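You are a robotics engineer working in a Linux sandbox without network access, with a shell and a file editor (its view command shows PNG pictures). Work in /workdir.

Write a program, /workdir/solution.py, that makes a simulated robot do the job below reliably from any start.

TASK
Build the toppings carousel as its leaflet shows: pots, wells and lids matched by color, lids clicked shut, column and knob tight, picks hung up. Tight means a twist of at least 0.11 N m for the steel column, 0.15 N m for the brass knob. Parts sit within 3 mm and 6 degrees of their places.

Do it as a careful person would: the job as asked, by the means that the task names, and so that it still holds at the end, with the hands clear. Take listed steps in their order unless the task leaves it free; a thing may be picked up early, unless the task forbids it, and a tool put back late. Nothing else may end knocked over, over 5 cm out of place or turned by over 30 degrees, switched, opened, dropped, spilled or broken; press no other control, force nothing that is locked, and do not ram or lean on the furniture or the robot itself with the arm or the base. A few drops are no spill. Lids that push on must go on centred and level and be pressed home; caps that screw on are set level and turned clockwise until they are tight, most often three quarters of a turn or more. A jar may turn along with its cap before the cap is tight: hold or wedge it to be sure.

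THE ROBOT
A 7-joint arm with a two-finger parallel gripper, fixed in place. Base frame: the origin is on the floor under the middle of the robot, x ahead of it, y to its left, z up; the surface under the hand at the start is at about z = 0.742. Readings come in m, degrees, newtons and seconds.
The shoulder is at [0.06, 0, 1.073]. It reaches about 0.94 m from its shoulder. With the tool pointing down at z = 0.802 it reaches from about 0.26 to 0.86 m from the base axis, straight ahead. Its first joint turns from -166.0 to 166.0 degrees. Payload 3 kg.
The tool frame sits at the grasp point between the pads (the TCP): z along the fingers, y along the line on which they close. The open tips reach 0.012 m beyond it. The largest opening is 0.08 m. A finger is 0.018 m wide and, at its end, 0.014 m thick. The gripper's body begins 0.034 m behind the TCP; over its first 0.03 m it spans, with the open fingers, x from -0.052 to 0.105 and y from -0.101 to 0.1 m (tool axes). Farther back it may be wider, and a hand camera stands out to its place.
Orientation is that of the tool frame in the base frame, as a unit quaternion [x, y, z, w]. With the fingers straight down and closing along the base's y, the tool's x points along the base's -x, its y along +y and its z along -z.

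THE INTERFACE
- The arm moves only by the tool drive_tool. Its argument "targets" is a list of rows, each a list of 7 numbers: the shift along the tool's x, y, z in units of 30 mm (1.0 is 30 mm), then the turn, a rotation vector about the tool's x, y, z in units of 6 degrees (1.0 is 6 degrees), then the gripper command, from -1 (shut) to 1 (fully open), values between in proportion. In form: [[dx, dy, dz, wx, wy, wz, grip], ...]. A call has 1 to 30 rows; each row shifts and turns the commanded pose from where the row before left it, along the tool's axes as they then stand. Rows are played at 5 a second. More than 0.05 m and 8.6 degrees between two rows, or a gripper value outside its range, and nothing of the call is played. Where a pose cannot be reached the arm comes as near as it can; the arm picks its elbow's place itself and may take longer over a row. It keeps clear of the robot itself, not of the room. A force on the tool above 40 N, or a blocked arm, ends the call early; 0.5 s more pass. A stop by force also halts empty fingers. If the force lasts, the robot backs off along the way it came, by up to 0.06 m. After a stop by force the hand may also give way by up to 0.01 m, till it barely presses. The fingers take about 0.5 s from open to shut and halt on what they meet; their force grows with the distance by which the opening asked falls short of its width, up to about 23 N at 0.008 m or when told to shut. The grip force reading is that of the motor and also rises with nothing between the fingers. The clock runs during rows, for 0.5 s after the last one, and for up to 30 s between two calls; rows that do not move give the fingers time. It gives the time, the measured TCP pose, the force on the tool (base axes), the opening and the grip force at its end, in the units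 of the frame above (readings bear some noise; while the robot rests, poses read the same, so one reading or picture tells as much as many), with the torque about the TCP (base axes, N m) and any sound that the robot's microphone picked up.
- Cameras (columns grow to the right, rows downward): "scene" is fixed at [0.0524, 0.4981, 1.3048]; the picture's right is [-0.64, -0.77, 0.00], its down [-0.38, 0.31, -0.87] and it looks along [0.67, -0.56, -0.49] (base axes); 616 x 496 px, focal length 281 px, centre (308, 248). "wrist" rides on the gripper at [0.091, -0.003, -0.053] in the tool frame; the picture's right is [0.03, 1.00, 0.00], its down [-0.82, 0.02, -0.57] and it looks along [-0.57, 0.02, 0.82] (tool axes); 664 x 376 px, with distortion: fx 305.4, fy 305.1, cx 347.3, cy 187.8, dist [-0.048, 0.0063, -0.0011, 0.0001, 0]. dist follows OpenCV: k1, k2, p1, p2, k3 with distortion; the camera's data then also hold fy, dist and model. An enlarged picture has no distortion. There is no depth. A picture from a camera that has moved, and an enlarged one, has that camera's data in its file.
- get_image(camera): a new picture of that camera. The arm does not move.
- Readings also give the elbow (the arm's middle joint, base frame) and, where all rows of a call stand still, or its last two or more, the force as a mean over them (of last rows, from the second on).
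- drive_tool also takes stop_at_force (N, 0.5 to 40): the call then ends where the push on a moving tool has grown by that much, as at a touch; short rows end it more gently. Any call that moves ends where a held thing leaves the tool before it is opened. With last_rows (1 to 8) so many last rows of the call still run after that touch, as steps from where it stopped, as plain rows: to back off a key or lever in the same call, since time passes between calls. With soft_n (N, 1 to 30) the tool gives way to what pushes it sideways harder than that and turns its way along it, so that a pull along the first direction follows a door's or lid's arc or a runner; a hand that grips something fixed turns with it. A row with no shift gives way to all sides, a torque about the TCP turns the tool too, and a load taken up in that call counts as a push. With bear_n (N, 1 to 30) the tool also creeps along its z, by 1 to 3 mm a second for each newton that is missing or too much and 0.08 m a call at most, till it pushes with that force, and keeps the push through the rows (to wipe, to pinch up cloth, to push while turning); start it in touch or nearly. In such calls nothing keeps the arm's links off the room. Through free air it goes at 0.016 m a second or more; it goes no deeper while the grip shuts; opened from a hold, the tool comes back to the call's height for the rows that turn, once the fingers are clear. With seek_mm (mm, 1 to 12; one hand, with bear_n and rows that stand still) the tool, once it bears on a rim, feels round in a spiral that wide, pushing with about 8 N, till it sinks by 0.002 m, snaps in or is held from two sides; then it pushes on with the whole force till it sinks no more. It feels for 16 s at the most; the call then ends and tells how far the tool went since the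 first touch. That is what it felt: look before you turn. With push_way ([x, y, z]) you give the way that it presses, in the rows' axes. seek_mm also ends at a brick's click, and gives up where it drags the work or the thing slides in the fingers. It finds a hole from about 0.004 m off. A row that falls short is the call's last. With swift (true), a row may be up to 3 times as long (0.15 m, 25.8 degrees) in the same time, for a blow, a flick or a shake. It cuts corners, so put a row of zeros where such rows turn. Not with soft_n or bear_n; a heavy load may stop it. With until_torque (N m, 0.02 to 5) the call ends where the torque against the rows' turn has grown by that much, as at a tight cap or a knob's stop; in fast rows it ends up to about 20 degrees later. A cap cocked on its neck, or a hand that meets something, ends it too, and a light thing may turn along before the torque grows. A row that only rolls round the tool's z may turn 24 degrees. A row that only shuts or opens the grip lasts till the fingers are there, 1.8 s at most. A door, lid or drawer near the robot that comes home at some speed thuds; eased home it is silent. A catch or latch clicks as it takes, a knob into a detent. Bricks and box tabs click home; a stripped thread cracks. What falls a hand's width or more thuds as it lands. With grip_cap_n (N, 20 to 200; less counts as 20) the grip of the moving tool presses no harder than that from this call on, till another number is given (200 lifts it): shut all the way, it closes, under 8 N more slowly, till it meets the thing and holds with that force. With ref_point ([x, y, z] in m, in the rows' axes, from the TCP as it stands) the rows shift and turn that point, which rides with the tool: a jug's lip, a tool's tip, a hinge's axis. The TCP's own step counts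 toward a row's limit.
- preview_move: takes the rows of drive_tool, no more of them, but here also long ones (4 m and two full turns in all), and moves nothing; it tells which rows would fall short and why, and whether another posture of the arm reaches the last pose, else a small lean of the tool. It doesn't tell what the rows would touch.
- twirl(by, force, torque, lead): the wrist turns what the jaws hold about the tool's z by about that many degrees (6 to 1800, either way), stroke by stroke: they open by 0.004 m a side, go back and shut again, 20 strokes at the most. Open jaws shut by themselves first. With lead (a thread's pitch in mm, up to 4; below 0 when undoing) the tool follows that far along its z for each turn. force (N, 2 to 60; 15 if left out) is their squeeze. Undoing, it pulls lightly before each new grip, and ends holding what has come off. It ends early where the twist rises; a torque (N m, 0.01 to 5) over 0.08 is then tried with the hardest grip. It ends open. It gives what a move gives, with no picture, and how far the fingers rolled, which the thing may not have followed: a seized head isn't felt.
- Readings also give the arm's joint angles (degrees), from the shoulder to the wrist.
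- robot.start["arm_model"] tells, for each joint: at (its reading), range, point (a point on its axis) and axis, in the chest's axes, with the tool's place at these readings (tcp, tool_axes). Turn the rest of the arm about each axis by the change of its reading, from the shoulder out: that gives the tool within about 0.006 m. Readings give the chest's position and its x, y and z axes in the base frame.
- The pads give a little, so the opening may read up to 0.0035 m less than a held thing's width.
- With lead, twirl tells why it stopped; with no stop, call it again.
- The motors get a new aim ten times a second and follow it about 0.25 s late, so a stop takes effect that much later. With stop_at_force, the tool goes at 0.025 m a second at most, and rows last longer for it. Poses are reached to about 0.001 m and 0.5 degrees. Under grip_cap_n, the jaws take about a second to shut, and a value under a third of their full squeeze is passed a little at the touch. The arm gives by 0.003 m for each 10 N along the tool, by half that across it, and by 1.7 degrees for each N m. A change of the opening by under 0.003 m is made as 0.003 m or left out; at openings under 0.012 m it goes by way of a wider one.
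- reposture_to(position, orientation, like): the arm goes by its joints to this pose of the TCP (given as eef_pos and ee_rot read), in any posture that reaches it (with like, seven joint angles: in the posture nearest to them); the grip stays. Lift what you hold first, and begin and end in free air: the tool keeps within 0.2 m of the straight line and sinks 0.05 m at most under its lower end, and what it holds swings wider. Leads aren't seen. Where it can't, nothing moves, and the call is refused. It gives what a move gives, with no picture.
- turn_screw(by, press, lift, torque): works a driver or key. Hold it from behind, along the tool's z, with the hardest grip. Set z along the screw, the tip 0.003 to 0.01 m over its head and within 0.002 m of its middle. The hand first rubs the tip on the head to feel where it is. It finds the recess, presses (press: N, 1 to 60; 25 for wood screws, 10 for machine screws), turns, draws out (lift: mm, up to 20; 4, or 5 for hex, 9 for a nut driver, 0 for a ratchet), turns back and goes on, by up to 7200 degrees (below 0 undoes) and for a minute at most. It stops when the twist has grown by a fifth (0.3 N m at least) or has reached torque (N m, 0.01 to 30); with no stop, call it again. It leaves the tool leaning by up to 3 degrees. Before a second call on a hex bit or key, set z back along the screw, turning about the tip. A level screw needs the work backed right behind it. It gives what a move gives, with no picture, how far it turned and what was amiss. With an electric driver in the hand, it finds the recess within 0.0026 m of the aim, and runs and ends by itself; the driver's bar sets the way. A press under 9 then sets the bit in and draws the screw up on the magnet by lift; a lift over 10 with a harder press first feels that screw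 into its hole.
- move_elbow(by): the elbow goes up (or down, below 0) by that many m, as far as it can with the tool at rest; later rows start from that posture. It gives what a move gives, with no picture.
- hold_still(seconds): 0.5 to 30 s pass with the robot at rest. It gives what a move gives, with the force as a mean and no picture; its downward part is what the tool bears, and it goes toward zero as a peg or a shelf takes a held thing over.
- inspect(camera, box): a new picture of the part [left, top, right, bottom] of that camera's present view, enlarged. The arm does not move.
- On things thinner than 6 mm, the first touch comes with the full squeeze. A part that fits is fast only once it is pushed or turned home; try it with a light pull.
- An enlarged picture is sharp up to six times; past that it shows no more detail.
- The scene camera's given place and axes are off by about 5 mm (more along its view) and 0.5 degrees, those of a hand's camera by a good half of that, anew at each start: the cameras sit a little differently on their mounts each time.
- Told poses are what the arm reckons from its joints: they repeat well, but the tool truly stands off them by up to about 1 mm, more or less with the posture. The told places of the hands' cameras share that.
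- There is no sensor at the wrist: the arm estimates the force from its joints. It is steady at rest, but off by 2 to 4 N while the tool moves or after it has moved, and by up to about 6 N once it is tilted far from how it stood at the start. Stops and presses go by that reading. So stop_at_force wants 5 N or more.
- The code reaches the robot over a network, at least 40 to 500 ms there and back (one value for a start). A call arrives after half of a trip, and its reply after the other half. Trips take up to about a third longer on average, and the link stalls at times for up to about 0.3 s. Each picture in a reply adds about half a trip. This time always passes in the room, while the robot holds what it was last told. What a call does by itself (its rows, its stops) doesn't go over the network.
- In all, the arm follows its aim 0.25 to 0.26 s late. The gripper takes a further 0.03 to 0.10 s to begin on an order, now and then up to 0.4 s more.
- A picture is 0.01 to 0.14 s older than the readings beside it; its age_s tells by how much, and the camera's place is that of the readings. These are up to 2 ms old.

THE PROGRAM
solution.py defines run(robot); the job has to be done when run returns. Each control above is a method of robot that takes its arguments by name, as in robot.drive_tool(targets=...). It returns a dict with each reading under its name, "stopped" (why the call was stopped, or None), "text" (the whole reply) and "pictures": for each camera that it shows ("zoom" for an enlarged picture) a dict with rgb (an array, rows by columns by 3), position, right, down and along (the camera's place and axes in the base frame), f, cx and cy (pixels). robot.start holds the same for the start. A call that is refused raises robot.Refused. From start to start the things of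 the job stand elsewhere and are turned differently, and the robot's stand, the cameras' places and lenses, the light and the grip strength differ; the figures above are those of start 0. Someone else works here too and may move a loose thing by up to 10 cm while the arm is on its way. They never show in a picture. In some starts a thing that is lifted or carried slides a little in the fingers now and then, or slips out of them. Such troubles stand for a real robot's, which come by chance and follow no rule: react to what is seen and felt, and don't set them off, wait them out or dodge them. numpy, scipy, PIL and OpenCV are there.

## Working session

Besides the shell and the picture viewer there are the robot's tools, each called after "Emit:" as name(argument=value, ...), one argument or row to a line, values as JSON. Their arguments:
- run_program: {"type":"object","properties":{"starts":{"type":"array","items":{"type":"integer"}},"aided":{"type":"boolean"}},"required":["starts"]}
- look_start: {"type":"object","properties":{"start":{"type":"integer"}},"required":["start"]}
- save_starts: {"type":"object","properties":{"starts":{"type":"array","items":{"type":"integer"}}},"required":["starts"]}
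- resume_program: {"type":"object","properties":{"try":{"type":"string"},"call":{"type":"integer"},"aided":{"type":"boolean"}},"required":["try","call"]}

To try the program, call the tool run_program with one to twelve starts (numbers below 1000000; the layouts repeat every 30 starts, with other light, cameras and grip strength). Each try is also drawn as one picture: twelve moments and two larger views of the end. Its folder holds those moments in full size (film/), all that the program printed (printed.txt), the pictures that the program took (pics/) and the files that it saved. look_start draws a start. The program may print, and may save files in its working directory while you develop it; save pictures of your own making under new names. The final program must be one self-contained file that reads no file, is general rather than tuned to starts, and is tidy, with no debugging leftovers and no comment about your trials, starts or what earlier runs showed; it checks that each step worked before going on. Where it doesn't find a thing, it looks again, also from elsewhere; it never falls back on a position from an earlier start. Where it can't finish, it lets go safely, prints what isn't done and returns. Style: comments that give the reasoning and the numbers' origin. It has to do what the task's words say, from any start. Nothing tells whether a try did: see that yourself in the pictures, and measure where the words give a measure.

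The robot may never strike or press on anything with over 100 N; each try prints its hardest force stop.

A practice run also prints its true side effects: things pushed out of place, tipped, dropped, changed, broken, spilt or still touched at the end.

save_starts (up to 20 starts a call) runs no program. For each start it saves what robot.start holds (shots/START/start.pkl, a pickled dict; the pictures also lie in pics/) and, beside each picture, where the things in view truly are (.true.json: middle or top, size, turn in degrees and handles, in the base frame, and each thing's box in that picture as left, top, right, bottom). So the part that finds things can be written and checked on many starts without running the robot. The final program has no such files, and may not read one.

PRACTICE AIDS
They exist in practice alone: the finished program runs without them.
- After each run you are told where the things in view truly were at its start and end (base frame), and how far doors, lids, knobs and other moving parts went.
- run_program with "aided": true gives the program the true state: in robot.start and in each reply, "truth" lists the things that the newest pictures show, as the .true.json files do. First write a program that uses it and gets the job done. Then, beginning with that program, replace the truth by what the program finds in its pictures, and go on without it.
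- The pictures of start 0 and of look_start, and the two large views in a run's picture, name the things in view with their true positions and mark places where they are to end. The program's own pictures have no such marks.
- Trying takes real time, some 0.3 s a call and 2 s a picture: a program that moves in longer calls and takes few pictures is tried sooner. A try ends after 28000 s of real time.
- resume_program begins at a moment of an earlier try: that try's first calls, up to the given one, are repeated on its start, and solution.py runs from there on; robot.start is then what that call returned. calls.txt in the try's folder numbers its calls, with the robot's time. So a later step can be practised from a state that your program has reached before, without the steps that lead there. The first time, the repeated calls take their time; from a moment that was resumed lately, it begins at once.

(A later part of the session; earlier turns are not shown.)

View /tmp/a.png

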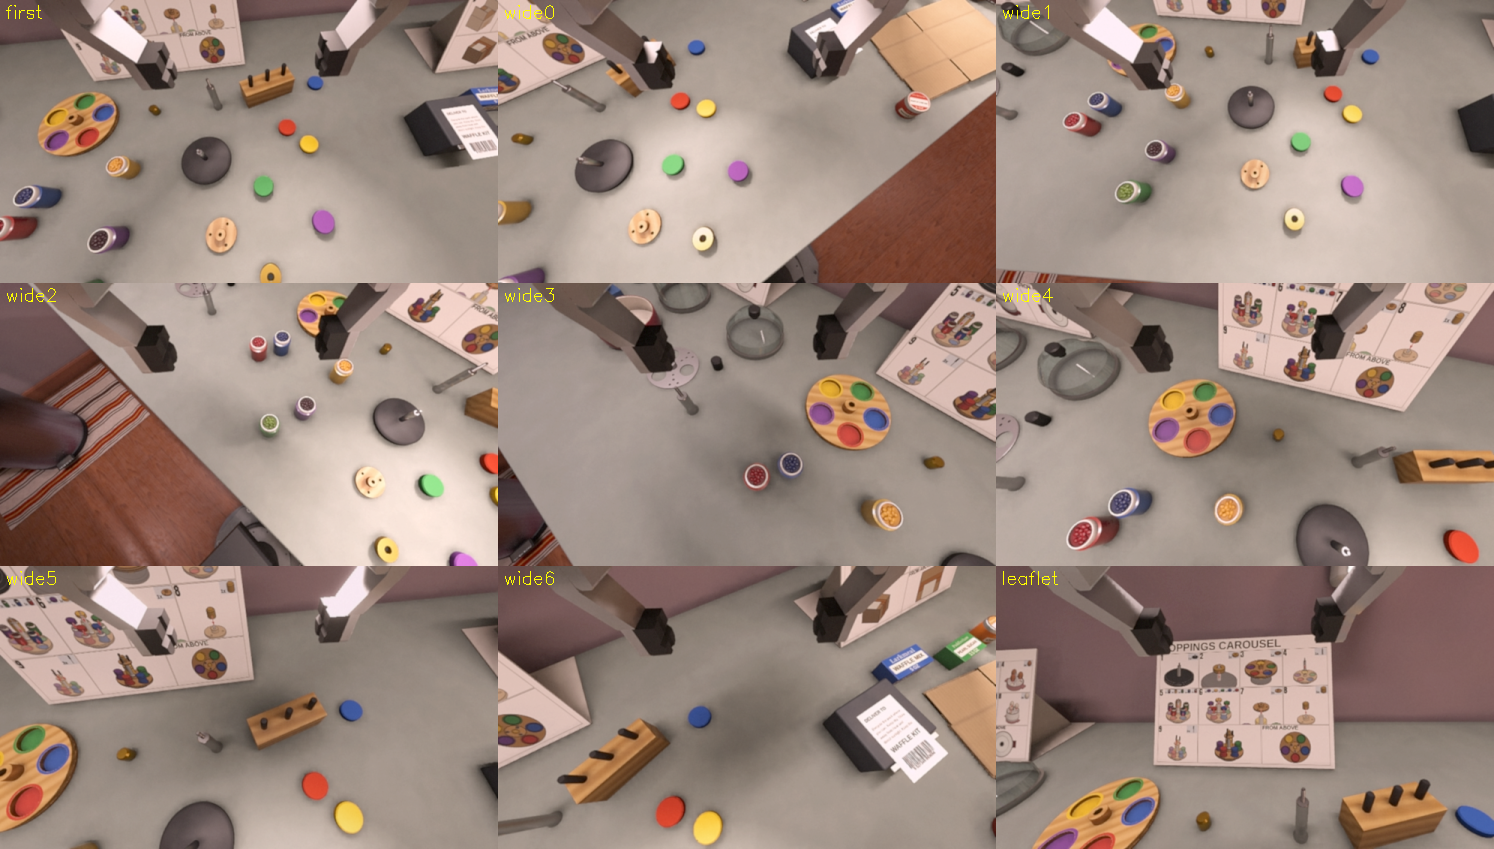

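Emit:
run_program(
  starts=[43,44,45,46,47,48,49,50,51,53,55,57],
  aided=true,
)

```text
start 43: the program ran to its end; ended at 63 s after 37 calls; force stops 0; side effects: none; picture: runs/013_start43/film.png
truly, at the start (base frame, m): carousel base middle [0.655, 0.046, 0.766], turned 9.0 degrees; brass ring middle [0.656, -0.075, 0.737], turned -97.0 degrees; bamboo turntable middle [0.797, 0.323, 0.747], turned -108.0 degrees; pick hanger middle [0.357, 0.054, 0.739], turned 179.0 degrees; red topping pot middle [0.623, 0.173, 0.756], turned -65.0 degrees; blue topping pot middle [0.509, 0.277, 0.756], turned 98.0 degrees; green topping pot middle [0.478, 0.133, 0.756], turned 64.0 degrees; yellow topping pot middle [0.566, 0.358, 0.756], turned -29.0 degrees; purple topping pot middle [0.381, 0.346, 0.756], turned 80.0 degrees; fruit pick middle [0.709, -0.268, 0.778], turned 121.0 degrees; fruit pick middle [0.686, -0.305, 0.778], turned 41.0 degrees; fruit pick middle [0.664, -0.341, 0.778], turned -79.0 degrees; steel column middle [0.727, -0.137, 0.785], turned 67.0 degrees; brass knob middle [0.799, 0.063, 0.743], turned -42.0 degrees; red pot lid middle [0.384, -0.179, 0.738], turned -167.0 degrees; blue pot lid middle [0.483, 0.043, 0.738], turned -31.0 degrees
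truly, at the end (base frame, m): carousel base middle [0.655, 0.046, 0.766], turned 9.0 degrees; brass ring middle [0.656, -0.075, 0.737], turned -97.0 degrees; bamboo turntable middle [0.797, 0.323, 0.747], turned -108.0 degrees; pick hanger middle [0.357, 0.054, 0.739], turned 179.0 degrees; red topping pot middle [0.623, 0.173, 0.756], turned -65.0 degrees; blue topping pot middle [0.509, 0.277, 0.756], turned 98.0 degrees; green topping pot middle [0.478, 0.133, 0.756], turned 64.0 degrees; yellow topping pot middle [0.566, 0.358, 0.756], turned -29.0 degrees; purple topping pot middle [0.381, 0.346, 0.756], turned 80.0 degrees; fruit pick middle [0.709, -0.268, 0.778], turned 121.0 degrees; fruit pick middle [0.686, -0.305, 0.778], turned 41.0 degrees; fruit pick middle [0.664, -0.341, 0.778], turned -79.0 degrees; steel column middle [0.727, -0.137, 0.785], turned 67.0 degrees; brass knob middle [0.799, 0.063, 0.743], turned -42.0 degrees; red pot lid middle [0.384, -0.179, 0.738], turned -167.0 degrees; blue pot lid middle [0.483, 0.043, 0.738], turned -31.0 degrees

start 44: the program ran to its end; ended at 64 s after 39 calls; force stops 0; side effects: none; picture: runs/013_start44/film.png
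truly, at the start (base frame, m): carousel base middle [0.547, 0.127, 0.778], turned 120.0 degrees; brass ring middle [0.616, -0.162, 0.748], turned -100.0 degrees; bamboo turntable middle [0.79, 0.357, 0.758], turned -52.0 degrees; pick hanger middle [0.567, -0.038, 0.75], turned -132.0 degrees; red topping pot middle [0.503, 0.389, 0.768], turned 78.0 degrees; blue topping pot middle [0.623, 0.413, 0.768], turned 86.0 degrees; green topping pot middle [0.52, 0.241, 0.768], turned -138.0 degrees; yellow topping pot middle [0.506, 0.462, 0.768], turned 99.0 degrees; purple topping pot middle [0.628, 0.274, 0.768], turned 90.0 degrees; fruit pick middle [0.806, -0.043, 0.792], turned 114.0 degrees; fruit pick middle [0.798, -0.088, 0.792], turned -5.0 degrees; fruit pick middle [0.789, -0.133, 0.792], turned 177.0 degrees; steel column middle [0.826, 0.096, 0.799], turned 69.0 degrees; brass knob middle [0.805, 0.232, 0.754], turned -10.0 degrees; red pot lid middle [0.401, -0.016, 0.749], turned 143.0 degrees; blue pot lid middle [0.721, 0.072, 0.749], turned 19.0 degrees
truly, at the end (base frame, m): carousel base middle [0.547, 0.127, 0.778], turned 120.0 degrees; brass ring middle [0.616, -0.162, 0.748], turned -100.0 degrees; bamboo turntable middle [0.79, 0.357, 0.758], turned -52.0 degrees; pick hanger middle [0.567, -0.038, 0.75], turned -132.0 degrees; red topping pot middle [0.503, 0.389, 0.768], turned 78.0 degrees; blue topping pot middle [0.623, 0.413, 0.768], turned 86.0 degrees; green topping pot middle [0.52, 0.241, 0.768], turned -138.0 degrees; yellow topping pot middle [0.506, 0.462, 0.768], turned 99.0 degrees; purple topping pot middle [0.628, 0.274, 0.768], turned 90.0 degrees; fruit pick middle [0.806, -0.043, 0.792], turned 114.0 degrees; fruit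 pick middle [0.798, -0.088, 0.792], turned -5.0 degrees; fruit pick middle [0.789, -0.133, 0.792], turned 177.0 degrees; steel column middle [0.826, 0.096, 0.799], turned 69.0 degrees; brass knob middle [0.805, 0.232, 0.754], turned -10.0 degrees; red pot lid middle [0.401, -0.016, 0.749], turned 143.0 degrees; blue pot lid middle [0.721, 0.072, 0.749], turned 19.0 degrees

start 45: the program ran to its end; ended at 52 s after 37 calls; force stops 0; side effects: none; picture: runs/013_start45/film.png
truly, at the start (base frame, m): carousel base middle [0.564, 0.206, 0.769], turned -74.0 degrees; brass ring middle [0.604, -0.099, 0.741], turned 159.0 degrees; bamboo turntable middle [0.737, 0.538, 0.751], turned 4.0 degrees; pick hanger middle [0.564, 0.051, 0.743], turned -163.0 degrees; red topping pot middle [0.579, 0.409, 0.759], turned -138.0 degrees; blue topping pot middle [0.545, 0.486, 0.759], turned 6.0 degrees; green topping pot middle [0.428, 0.408, 0.759], turned 148.0 degrees; yellow topping pot middle [0.403, 0.328, 0.759], turned 171.0 degrees; purple topping pot middle [0.522, 0.36, 0.759], turned -57.0 degrees; fruit pick middle [0.679, -0.053, 0.782], turned 31.0 degrees; fruit pick middle [0.688, -0.095, 0.782], turned 104.0 degrees; fruit pick middle [0.697, -0.137, 0.782], turned 65.0 degrees; steel column middle [0.708, 0.063, 0.788], turned 59.0 degrees; brass knob middle [0.67, 0.247, 0.747], turned 6.0 degrees; red pot lid middle [0.75, 0.128, 0.742], turned 161.0 degrees; blue pot lid middle [0.466, -0.09, 0.742], turned 3.0 degrees
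truly, at the end (base frame, m): carousel base middle [0.564, 0.206, 0.769], turned -74.0 degrees; brass ring middle [0.604, -0.099, 0.741], turned 159.0 degrees; bamboo turntable middle [0.737, 0.538, 0.751], turned 4.0 degrees; pick hanger middle [0.564, 0.051, 0.743], turned -163.0 degrees; red topping pot middle [0.579, 0.409, 0.759], turned -138.0 degrees; blue topping pot middle [0.545, 0.486, 0.759], turned 6.0 degrees; green topping pot middle [0.428, 0.408, 0.759], turned 148.0 degrees; yellow topping pot middle [0.403, 0.328, 0.759], turned 171.0 degrees; purple topping pot middle [0.522, 0.36, 0.759], turned -57.0 degrees; fruit pick middle [0.679, -0.053, 0.782], turned 31.0 degrees; fruit pick middle [0.688, -0.095, 0.782], turned 104.0 degrees; fruit pick middle [0.697, -0.137, 0.782], turned 65.0 degrees; steel column middle [0.708, 0.063, 0.788], turned 59.0 degrees; brass knob middle [0.67, 0.247, 0.747], turned 6.0 degrees; red pot lid middle [0.75, 0.128, 0.742], turned 161.0 degrees; blue pot lid middle [0.466, -0.09, 0.742], turned 3.0 degrees

start 46: the program ran to its end; ended at 71 s after 39 calls; force stops 0; side effects: none; picture: runs/013_start46/film.png
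truly, at the start (base frame, m): carousel base middle [0.597, -0.315, 0.774], turned -110.0 degrees; brass ring middle [0.513, -0.369, 0.746], turned 60.0 degrees; bamboo turntable middle [0.896, -0.208, 0.756], turned 136.0 degrees; pick hanger middle [0.41, -0.459, 0.748], turned -109.0 degrees; red topping pot middle [0.777, -0.098, 0.764], turned -88.0 degrees; blue topping pot middle [0.717, -0.109, 0.764], turned -156.0 degrees; green topping pot middle [0.554, -0.057, 0.764], turned -99.0 degrees; yellow topping pot middle [0.758, 0.044, 0.764], turned -180.0 degrees; purple topping pot middle [0.63, -0.155, 0.764], turned 55.0 degrees; fruit pick middle [0.593, -0.484, 0.786], turned 115.0 degrees; fruit pick middle [0.578, -0.523, 0.786], turned -79.0 degrees; fruit pick middle [0.564, -0.562, 0.786], turned -166.0 degrees; steel column middle [0.683, -0.364, 0.792], turned 89.0 degrees; brass knob middle [0.753, -0.349, 0.752], turned 110.0 degrees; red pot lid middle [0.462, -0.648, 0.747], turned -142.0 degrees; blue pot lid middle [0.415, -0.208, 0.747], turned -84.0 degrees
truly, at the end (base frame, m): carousel base middle [0.597, -0.315, 0.774], turned -110.0 degrees; brass ring middle [0.513, -0.369, 0.746], turned 60.0 degrees; bamboo turntable middle [0.896, -0.208, 0.756], turned 136.0 degrees; pick hanger middle [0.41, -0.459, 0.748], turned -109.0 degrees; red topping pot middle [0.777, -0.098, 0.764], turned -88.0 degrees; blue topping pot middle [0.717, -0.109, 0.764], turned -156.0 degrees; green topping pot middle [0.554, -0.057, 0.764], turned -99.0 degrees; yellow topping pot middle [0.758, 0.044, 0.764], turned -180.0 degrees; purple topping pot middle [0.63, -0.155, 0.764], turned 55.0 degrees; fruit pick middle [0.593, -0.484, 0.786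], turned 115.0 degrees; fruit pick middle [0.578, -0.523, 0.786], turned -79.0 degrees; fruit pick middle [0.564, -0.562, 0.786], turned -166.0 degrees; steel column middle [0.683, -0.364, 0.792], turned 89.0 degrees; brass knob middle [0.753, -0.349, 0.752], turned 110.0 degrees; red pot lid middle [0.462, -0.648, 0.747], turned -142.0 degrees; blue pot lid middle [0.415, -0.208, 0.747], turned -84.0 degrees
None None [-62.8, -26.0, 77.0, 129.2, -31.8, 80.5, 118.9]

start 47: the program ran to its end; ended at 66 s after 39 calls; force stops 0; side effects: none; picture: runs/013_start47/film.png
truly, at the start (base frame, m): carousel base middle [0.538, 0.273, 0.772], turned -103.0 degrees; brass ring middle [0.624, 0.097, 0.742], turned -124.0 degrees; bamboo turntable middle [0.768, 0.498, 0.752], turned -92.0 degrees; pick hanger middle [0.576, -0.149, 0.744], turned 38.0 degrees; red topping pot middle [0.632, 0.399, 0.762], turned 88.0 degrees; blue topping pot middle [0.607, 0.617, 0.762], turned 68.0 degrees; green topping pot middle [0.491, 0.405, 0.762], turned 99.0 degrees; yellow topping pot middle [0.525, 0.494, 0.762], turned -12.0 degrees; purple topping pot middle [0.625, 0.535, 0.762], turned 98.0 degrees; fruit pick middle [0.837, 0.003, 0.786], turned -150.0 degrees; fruit pick middle [0.821, -0.041, 0.786], turned -157.0 degrees; fruit pick middle [0.805, -0.084, 0.786], turned 140.0 degrees; steel column middle [0.766, 0.287, 0.793], turned 141.0 degrees; brass knob middle [0.659, 0.273, 0.748], turned 72.0 degrees; red pot lid middle [0.689, 0.191, 0.742], turned 58.0 degrees; blue pot lid middle [0.333, 0.097, 0.742], turned -70.0 degrees
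truly, at the end (base frame, m): carousel base middle [0.538, 0.273, 0.772], turned -103.0 degrees; brass ring middle [0.624, 0.097, 0.742], turned -124.0 degrees; bamboo turntable middle [0.768, 0.498, 0.752], turned -92.0 degrees; pick hanger middle [0.576, -0.149, 0.744], turned 38.0 degrees; red topping pot middle [0.632, 0.399, 0.762], turned 88.0 degrees; blue topping pot middle [0.607, 0.617, 0.762], turned 68.0 degrees; green topping pot middle [0.491, 0.405, 0.762], turned 99.0 degrees; yellow topping pot middle [0.525, 0.494, 0.762], turned -12.0 degrees; purple topping pot middle [0.625, 0.535, 0.762], turned 98.0 degrees; fruit pick middle [0.837, 0.003, 0.786], turned -150.0 degrees; fruit pick middle [0.821, -0.041, 0.786], turned -157.0 degrees; fruit pick middle [0.805, -0.084, 0.786], turned 140.0 degrees; steel column middle [0.766, 0.287, 0.793], turned 141.0 degrees; brass knob middle [0.659, 0.273, 0.748], turned 72.0 degrees; red pot lid middle [0.689, 0.191, 0.742], turned 58.0 degrees; blue pot lid middle [0.333, 0.097, 0.742], turned -70.0 degrees

start 48: the program ran to its end; ended at 51 s after 37 calls; force stops 0; side effects: none; picture: runs/013_start48/film.png
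truly, at the start (base frame, m): carousel base middle [0.388, 0.265, 0.783], turned -154.0 degrees; brass ring middle [0.53, 0.133, 0.752], turned -65.0 degrees; bamboo turntable middle [0.484, 0.646, 0.763], turned 50.0 degrees; pick hanger middle [0.555, 0.462, 0.754], turned -44.0 degrees; red topping pot middle [0.303, 0.434, 0.772], turned 53.0 degrees; blue topping pot middle [0.188, 0.627, 0.772], turned -11.0 degrees; green topping pot middle [0.404, 0.511, 0.772], turned 52.0 degrees; yellow topping pot middle [0.297, 0.555, 0.772], turned -146.0 degrees; purple topping pot middle [0.249, 0.496, 0.772], turned -67.0 degrees; fruit pick middle [0.747, 0.434, 0.797], turned 85.0 degrees; fruit pick middle [0.776, 0.396, 0.797], turned 51.0 degrees; fruit pick middle [0.804, 0.358, 0.797], turned -144.0 degrees; steel column middle [0.664, 0.537, 0.804], turned 159.0 degrees; brass knob middle [0.487, 0.434, 0.759], turned -1.0 degrees; red pot lid middle [0.73, 0.208, 0.753], turned -155.0 degrees; blue pot lid middle [0.547, 0.192, 0.753], turned 33.0 degrees
truly, at the end (base frame, m): carousel base middle [0.388, 0.265, 0.783], turned -154.0 degrees; brass ring middle [0.53, 0.133, 0.752], turned -65.0 degrees; bamboo turntable middle [0.484, 0.646, 0.763], turned 50.0 degrees; pick hanger middle [0.555, 0.462, 0.754], turned -44.0 degrees; red topping pot middle [0.303, 0.434, 0.772], turned 53.0 degrees; blue topping pot middle [0.188, 0.627, 0.772], turned -11.0 degrees; green topping pot middle [0.404, 0.511, 0.772], turned 52.0 degrees; yellow topping pot middle [0.297, 0.555, 0.772], turned -146.0 degrees; purple topping pot middle [0.249, 0.496, 0.772], turned -67.0 degrees; fruit pick middle [0.747, 0.434, 0.797], turned 85.0 degrees; fruit pick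 middle [0.776, 0.396, 0.797], turned 51.0 degrees; fruit pick middle [0.804, 0.358, 0.797], turned -144.0 degrees; steel column middle [0.664, 0.537, 0.804], turned 159.0 degrees; brass knob middle [0.487, 0.434, 0.759], turned -1.0 degrees; red pot lid middle [0.73, 0.208, 0.753], turned -155.0 degrees; blue pot lid middle [0.547, 0.192, 0.753], turned 33.0 degrees
None None [33.6, -12.6, 3.6, 172.1, -17.0, -4.5, -164.1]

start 49: the program ran to its end; ended at 52 s after 37 calls; force stops 0; side effects: none; picture: runs/013_start49/film.png
truly, at the start (base frame, m): carousel base middle [0.589, 0.202, 0.777], turned -66.0 degrees; brass ring middle [0.497, 0.124, 0.749], turned -163.0 degrees; bamboo turntable middle [0.789, 0.443, 0.759], turned -63.0 degrees; pick hanger middle [0.672, -0.039, 0.751], turned 73.0 degrees; red topping pot middle [0.517, 0.382, 0.767], turned 115.0 degrees; blue topping pot middle [0.616, 0.359, 0.767], turned 97.0 degrees; green topping pot middle [0.613, 0.439, 0.767], turned 138.0 degrees; yellow topping pot middle [0.382, 0.267, 0.767], turned -72.0 degrees; purple topping pot middle [0.576, 0.567, 0.767], turned 97.0 degrees; fruit pick middle [0.84, -0.048, 0.79], turned -158.0 degrees; fruit pick middle [0.855, -0.088, 0.79], turned -21.0 degrees; fruit pick middle [0.87, -0.129, 0.79], turned -8.0 degrees; steel column middle [0.787, 0.183, 0.797], turned 69.0 degrees; brass knob middle [0.75, 0.283, 0.755], turned -87.0 degrees; red pot lid middle [0.419, -0.117, 0.75], turned 167.0 degrees; blue pot lid middle [0.701, 0.023, 0.75], turned -126.0 degrees
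truly, at the end (base frame, m): carousel base middle [0.589, 0.202, 0.777], turned -66.0 degrees; brass ring middle [0.497, 0.124, 0.749], turned -163.0 degrees; bamboo turntable middle [0.789, 0.443, 0.759], turned -63.0 degrees; pick hanger middle [0.672, -0.039, 0.751], turned 73.0 degrees; red topping pot middle [0.517, 0.382, 0.767], turned 115.0 degrees; blue topping pot middle [0.616, 0.359, 0.767], turned 97.0 degrees; green topping pot middle [0.613, 0.439, 0.767], turned 138.0 degrees; yellow topping pot middle [0.382, 0.267, 0.767], turned -72.0 degrees; purple topping pot middle [0.576, 0.567, 0.767], turned 97.0 degrees; fruit pick middle [0.84, -0.048, 0.79], turned -158.0 degrees; steel column middle [0.787, 0.183, 0.797], turned 69.0 degrees; brass knob middle [0.75, 0.283, 0.755], turned -87.0 degrees; red pot lid middle [0.419, -0.117, 0.75], turned 167.0 degrees; blue pot lid middle [0.701, 0.023, 0.75], turned -126.0 degrees; green pot lid middle [0.5, -0.031, 0.75], turned -83.0 degrees; yellow pot lid middle [0.761, 0.108, 0.75], turned 114.0 degrees

start 50: the program ran to its end; ended at 50 s after 37 calls; force stops 0; side effects: none; picture: runs/013_start50/film.png
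truly, at the start (base frame, m): carousel base middle [0.533, 0.16, 0.779], turned -9.0 degrees; brass ring middle [0.575, -0.098, 0.752], turned -68.0 degrees; bamboo turntable middle [0.754, 0.295, 0.761], turned -56.0 degrees; pick hanger middle [0.525, -0.023, 0.754], turned -39.0 degrees; red topping pot middle [0.582, 0.41, 0.77], turned 104.0 degrees; blue topping pot middle [0.581, 0.273, 0.77], turned 75.0 degrees; green topping pot middle [0.39, 0.454, 0.77], turned 95.0 degrees; yellow topping pot middle [0.475, 0.252, 0.77], turned 42.0 degrees; purple topping pot middle [0.509, 0.363, 0.77], turned 77.0 degrees; fruit pick middle [0.776, -0.055, 0.791], turned 133.0 degrees; fruit pick middle [0.764, -0.095, 0.791], turned -114.0 degrees; fruit pick middle [0.751, -0.135, 0.791], turned -73.0 degrees; steel column middle [0.75, 0.091, 0.798], turned 120.0 degrees; brass knob middle [0.63, 0.054, 0.757], turned 87.0 degrees; red pot lid middle [0.618, -0.047, 0.752], turned 105.0 degrees; blue pot lid middle [0.587, -0.245, 0.752], turned 43.0 degrees
truly, at the end (base frame, m): carousel base middle [0.533, 0.16, 0.779], turned -9.0 degrees; brass ring middle [0.575, -0.098, 0.752], turned -68.0 degrees; bamboo turntable middle [0.754, 0.295, 0.761], turned -56.0 degrees; pick hanger middle [0.525, -0.023, 0.754], turned -39.0 degrees; red topping pot middle [0.582, 0.41, 0.77], turned 104.0 degrees; blue topping pot middle [0.581, 0.273, 0.77], turned 75.0 degrees; green topping pot middle [0.39, 0.454, 0.77], turned 95.0 degrees; yellow topping pot middle [0.475, 0.252, 0.77], turned 42.0 degrees; purple topping pot middle [0.509, 0.363, 0.77], turned 77.0 degrees; fruit pick middle [0.776, -0.055, 0.791], turned 133.0 degrees; fruit pick middle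 [0.764, -0.095, 0.791], turned -114.0 degrees; steel column middle [0.75, 0.091, 0.798], turned 120.0 degrees; brass knob middle [0.63, 0.054, 0.757], turned 87.0 degrees; red pot lid middle [0.618, -0.047, 0.752], turned 105.0 degrees; blue pot lid middle [0.587, -0.245, 0.752], turned 43.0 degrees; green pot lid middle [0.89, -0.265, 0.752], turned 31.0 degrees

start 51: the program ran to its end; ended at 54 s after 37 calls; force stops 0; side effects: none; picture: runs/013_start51/film.png
truly, at the start (base frame, m): carousel base middle [0.604, 0.23, 0.782], turned -148.0 degrees; brass ring middle [0.651, 0.061, 0.752], turned 30.0 degrees; bamboo turntable middle [0.809, 0.487, 0.762], turned 173.0 degrees; pick hanger middle [0.637, -0.152, 0.754], turned 97.0 degrees; red topping pot middle [0.659, 0.509, 0.771], turned 2.0 degrees; blue topping pot middle [0.674, 0.42, 0.771], turned 82.0 degrees; green topping pot middle [0.477, 0.548, 0.771], turned -72.0 degrees; yellow topping pot middle [0.516, 0.621, 0.771], turned 102.0 degrees; purple topping pot middle [0.434, 0.421, 0.771], turned 111.0 degrees; fruit pick middle [0.74, -0.064, 0.795], turned 9.0 degrees; fruit pick middle [0.754, -0.109, 0.795], turned 113.0 degrees; steel column middle [0.782, 0.255, 0.803], turned 113.0 degrees; brass knob middle [0.7, 0.247, 0.758], turned 1.0 degrees; red pot lid middle [0.466, 0.131, 0.752], turned 16.0 degrees; blue pot lid middle [0.549, 0.109, 0.752], turned 82.0 degrees; green pot lid middle [0.747, 0.074, 0.752], turned -95.0 degrees
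truly, at the end (base frame, m): carousel base middle [0.604, 0.23, 0.782], turned -148.0 degrees; brass ring middle [0.651, 0.061, 0.752], turned 30.0 degrees; bamboo turntable middle [0.809, 0.487, 0.762], turned 173.0 degrees; pick hanger middle [0.637, -0.152, 0.754], turned 97.0 degrees; red topping pot middle [0.659, 0.509, 0.771], turned 2.0 degrees; blue topping pot middle [0.674, 0.42, 0.771], turned 82.0 degrees; green topping pot middle [0.477, 0.548, 0.771], turned -72.0 degrees; yellow topping pot middle [0.516, 0.621, 0.771], turned 102.0 degrees; purple topping pot middle [0.434, 0.421, 0.771], turned 111.0 degrees; steel column middle [0.782, 0.255, 0.803], turned 113.0 degrees; brass knob middle [0.7, 0.247, 0.758], turned 1.0 degrees; red pot lid middle [0.466, 0.131, 0.752], turned 16.0 degrees; blue pot lid middle [0.549, 0.109, 0.752], turned 82.0 degrees; green pot lid middle [0.747, 0.074, 0.752], turned -95.0 degrees; yellow pot lid middle [0.403, 0.289, 0.752], turned 136.0 degrees; purple pot lid middle [0.374, 0.12, 0.752], turned 140.0 degrees

start 53: the program ran to its end; ended at 58 s after 39 calls; force stops 0; side effects: none; picture: runs/013_start53/film.png
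truly, at the start (base frame, m): carousel base middle [0.6, 0.191, 0.775], turned -99.0 degrees; brass ring middle [0.752, 0.06, 0.745], turned 27.0 degrees; bamboo turntable middle [0.79, 0.47, 0.755], turned -53.0 degrees; pick hanger middle [0.455, 0.12, 0.747], turned -161.0 degrees; red topping pot middle [0.651, 0.466, 0.764], turned 6.0 degrees; blue topping pot middle [0.616, 0.309, 0.764], turned -90.0 degrees; green topping pot middle [0.518, 0.366, 0.764], turned 167.0 degrees; yellow topping pot middle [0.385, 0.521, 0.764], turned 7.0 degrees; purple topping pot middle [0.489, 0.479, 0.764], turned 32.0 degrees; fruit pick middle [0.773, -0.018, 0.788], turned 114.0 degrees; fruit pick middle [0.765, -0.062, 0.788], turned -63.0 degrees; fruit pick middle [0.757, -0.107, 0.788], turned 57.0 degrees; steel column middle [0.748, 0.157, 0.795], turned 124.0 degrees; brass knob middle [0.772, 0.224, 0.751], turned -51.0 degrees; red pot lid middle [0.585, -0.139, 0.746], turned -113.0 degrees; blue pot lid middle [0.842, 0.149, 0.746], turned 45.0 degrees
truly, at the end (base frame, m): carousel base middle [0.6, 0.191, 0.775], turned -99.0 degrees; brass ring middle [0.752, 0.06, 0.745], turned 27.0 degrees; bamboo turntable middle [0.79, 0.47, 0.755], turned -53.0 degrees; pick hanger middle [0.455, 0.12, 0.747], turned -161.0 degrees; red topping pot middle [0.651, 0.466, 0.764], turned 6.0 degrees; blue topping pot middle [0.616, 0.309, 0.764], turned -90.0 degrees; green topping pot middle [0.518, 0.366, 0.764], turned 167.0 degrees; yellow topping pot middle [0.385, 0.521, 0.764], turned 7.0 degrees; purple topping pot middle [0.489, 0.479, 0.764], turned 32.0 degrees; fruit pick middle [0.773, -0.018, 0.788], turned 114.0 degrees; fruit pick middle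 [0.765, -0.062, 0.788], turned -63.0 degrees; fruit pick middle [0.757, -0.107, 0.788], turned 57.0 degrees; steel column middle [0.748, 0.157, 0.795], turned 124.0 degrees; brass knob middle [0.772, 0.224, 0.751], turned -51.0 degrees; red pot lid middle [0.585, -0.139, 0.746], turned -113.0 degrees; blue pot lid middle [0.842, 0.149, 0.746], turned 45.0 degrees

start 55: the program ran to its end; ended at 60 s after 39 calls; force stops 0; side effects: none; picture: runs/013_start55/film.png
truly, at the start (base frame, m): carousel base middle [0.65, 0.213, 0.778], turned 179.0 degrees; brass ring middle [0.755, -0.073, 0.747], turned 131.0 degrees; bamboo turntable middle [0.752, 0.548, 0.757], turned -79.0 degrees; pick hanger middle [0.577, 0.017, 0.749], turned -105.0 degrees; red topping pot middle [0.501, 0.446, 0.767], turned -101.0 degrees; blue topping pot middle [0.399, 0.335, 0.767], turned 100.0 degrees; green topping pot middle [0.548, 0.619, 0.767], turned 103.0 degrees; yellow topping pot middle [0.361, 0.444, 0.767], turned 179.0 degrees; purple topping pot middle [0.591, 0.433, 0.767], turned 94.0 degrees; fruit pick middle [0.78, 0.107, 0.791], turned -18.0 degrees; fruit pick middle [0.759, 0.064, 0.791], turned -7.0 degrees; fruit pick middle [0.739, 0.022, 0.791], turned -132.0 degrees; steel column middle [0.776, 0.233, 0.799], turned 79.0 degrees; brass knob middle [0.819, 0.258, 0.753], turned 146.0 degrees; red pot lid middle [0.552, 0.268, 0.748], turned 68.0 degrees; blue pot lid middle [0.901, -0.009, 0.748], turned -78.0 degrees
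truly, at the end (base frame, m): carousel base middle [0.65, 0.213, 0.778], turned 179.0 degrees; brass ring middle [0.755, -0.073, 0.747], turned 131.0 degrees; bamboo turntable middle [0.752, 0.548, 0.757], turned -79.0 degrees; pick hanger middle [0.577, 0.017, 0.749], turned -105.0 degrees; red topping pot middle [0.501, 0.446, 0.767], turned -101.0 degrees; blue topping pot middle [0.399, 0.335, 0.767], turned 100.0 degrees; green topping pot middle [0.548, 0.619, 0.767], turned 103.0 degrees; yellow topping pot middle [0.361, 0.444, 0.767], turned 179.0 degrees; purple topping pot middle [0.591, 0.433, 0.767], turned 94.0 degrees; fruit pick middle [0.78, 0.107, 0.791], turned -18.0 degrees; fruit pick middle [0.759, 0.064, 0.791], turned -7.0 degrees; fruit pick middle [0.739, 0.022, 0.791], turned -132.0 degrees; steel column middle [0.776, 0.233, 0.799], turned 79.0 degrees; brass knob middle [0.819, 0.258, 0.753], turned 146.0 degrees; red pot lid middle [0.552, 0.268, 0.748], turned 68.0 degrees; blue pot lid middle [0.901, -0.009, 0.748], turned -78.0 degrees

start 57: the program ran to its end; ended at 64 s after 37 calls; force stops 0; side effects: none; picture: runs/013_start57/film.png
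truly, at the start (base frame, m): carousel base middle [0.662, 0.289, 0.774], turned 5.0 degrees; brass ring middle [0.535, 0.342, 0.746], turned 137.0 degrees; bamboo turntable middle [0.785, 0.475, 0.756], turned -105.0 degrees; pick hanger middle [0.645, 0.163, 0.748], turned 103.0 degrees; red topping pot middle [0.508, 0.526, 0.764], turned 25.0 degrees; blue topping pot middle [0.495, 0.405, 0.764], turned 158.0 degrees; green topping pot middle [0.563, 0.675, 0.764], turned 65.0 degrees; yellow topping pot middle [0.619, 0.564, 0.764], turned 176.0 degrees; purple topping pot middle [0.614, 0.42, 0.764], turned 48.0 degrees; fruit pick middle [0.754, -0.028, 0.786], turned -69.0 degrees; fruit pick middle [0.751, -0.07, 0.786], turned -43.0 degrees; steel column middle [0.869, 0.281, 0.793], turned 54.0 degrees; brass knob middle [0.828, 0.267, 0.752], turned 138.0 degrees; red pot lid middle [0.485, -0.031, 0.747], turned -94.0 degrees; blue pot lid middle [0.619, 0.003, 0.747], turned 33.0 degrees; green pot lid middle [0.436, 0.265, 0.747], turned -28.0 degrees
truly, at the end (base frame, m): carousel base middle [0.662, 0.289, 0.774], turned 5.0 degrees; brass ring middle [0.535, 0.342, 0.746], turned 137.0 degrees; bamboo turntable middle [0.785, 0.475, 0.756], turned -105.0 degrees; pick hanger middle [0.645, 0.163, 0.748], turned 103.0 degrees; red topping pot middle [0.508, 0.526, 0.764], turned 25.0 degrees; blue topping pot middle [0.495, 0.405, 0.764], turned 158.0 degrees; green topping pot middle [0.563, 0.675, 0.764], turned 65.0 degrees; yellow topping pot middle [0.619, 0.564, 0.764], turned 176.0 degrees; purple topping pot middle [0.614, 0.42, 0.764], turned 48.0 degrees; steel column middle [0.869, 0.281, 0.793], turned 54.0 degrees; brass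 knob middle [0.828, 0.267, 0.752], turned 138.0 degrees; red pot lid middle [0.485, -0.031, 0.747], turned -94.0 degrees; blue pot lid middle [0.619, 0.003, 0.747], turned 33.0 degrees; green pot lid middle [0.436, 0.265, 0.747], turned -28.0 degrees; yellow pot lid middle [0.518, 0.256, 0.747], turned 82.0 degrees; purple pot lid middle [0.778, 0.175, 0.747], turned -101.0 degrees
```

```bash
cd /workdir && mkdir -p data && for d in runs/011_start37 runs/012_* runs/013_*; do n=${d##*start}; cp $d/out.pkl data/s$n.pkl; done; ls data; cat > /tmp/v.py <<'E'
import pickle,glob,cv2,numpy as np
ims=[];cams=[]
for f in sorted(glob.glob('data/s*.pkl')):
    o=pickle.load(open(f,'rb'))
    im=o['leaflet']['rgb'][::-1,::-1]
    im=np.ascontiguousarray(im[50:300,140:520]); im=(255*(im/255.)**.75).astype(np.uint8); cv2.putText(im,f[6:8],(5,18),0,.6,(255,255,0),1); ims.append(im)
    if 'cam' in o:
        p=o['cam']; c=np.array(o['start']['pictures']['scene']['position']); q=np.c_[p['right'],p['down'],p['along']].T@(c-p['position'])
        im=p['rgb'].copy(); cv2.circle(im,(int(p['cx']+p['f']*q[0]/q[2]),int(p['cy']+p['f']*q[1]/q[2])),15,(255,0,0),1); cams.append(cv2.resize(im[::-1,::-1],(400,226))); print(f,c)
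cv2.imwrite('/tmp/a.png',np.vstack([np.hstack(ims[i:i+5]) for i in range(0,25,5)])[:,:,::-1])
while len(cams)%4: cams.append(cams[0]*0)
cv2.imwrite('/tmp/b.png',np.vstack([np.hstack(cams[i:i+4]) for i in range(0,len(cams),4)])[:,:,::-1])
E
python3 /tmp/v.py
```

```text
s30.pkl
s31.pkl
s32.pkl
s33.pkl
s34.pkl
s35.pkl
s36.pkl
s37.pkl
s38.pkl
s39.pkl
s40.pkl
s41.pkl
s42.pkl
s43.pkl
s44.pkl
s45.pkl
s46.pkl
s47.pkl
s48.pkl
s49.pkl
s50.pkl
s51.pkl
s53.pkl
s55.pkl
s57.pkl
data/s34.pkl [0.4008 0.6475 1.3031]
data/s35.pkl [ 0.4    -0.4973  1.2971]
data/s44.pkl [0.4003 0.4984 1.3061]
data/s46.pkl [ 0.4008 -0.648   1.3023]
data/s47.pkl [0.4004 0.6478 1.3005]
data/s53.pkl [0.4018 0.499  1.3028]
data/s55.pkl [0.4013 0.6483 1.3051]
```

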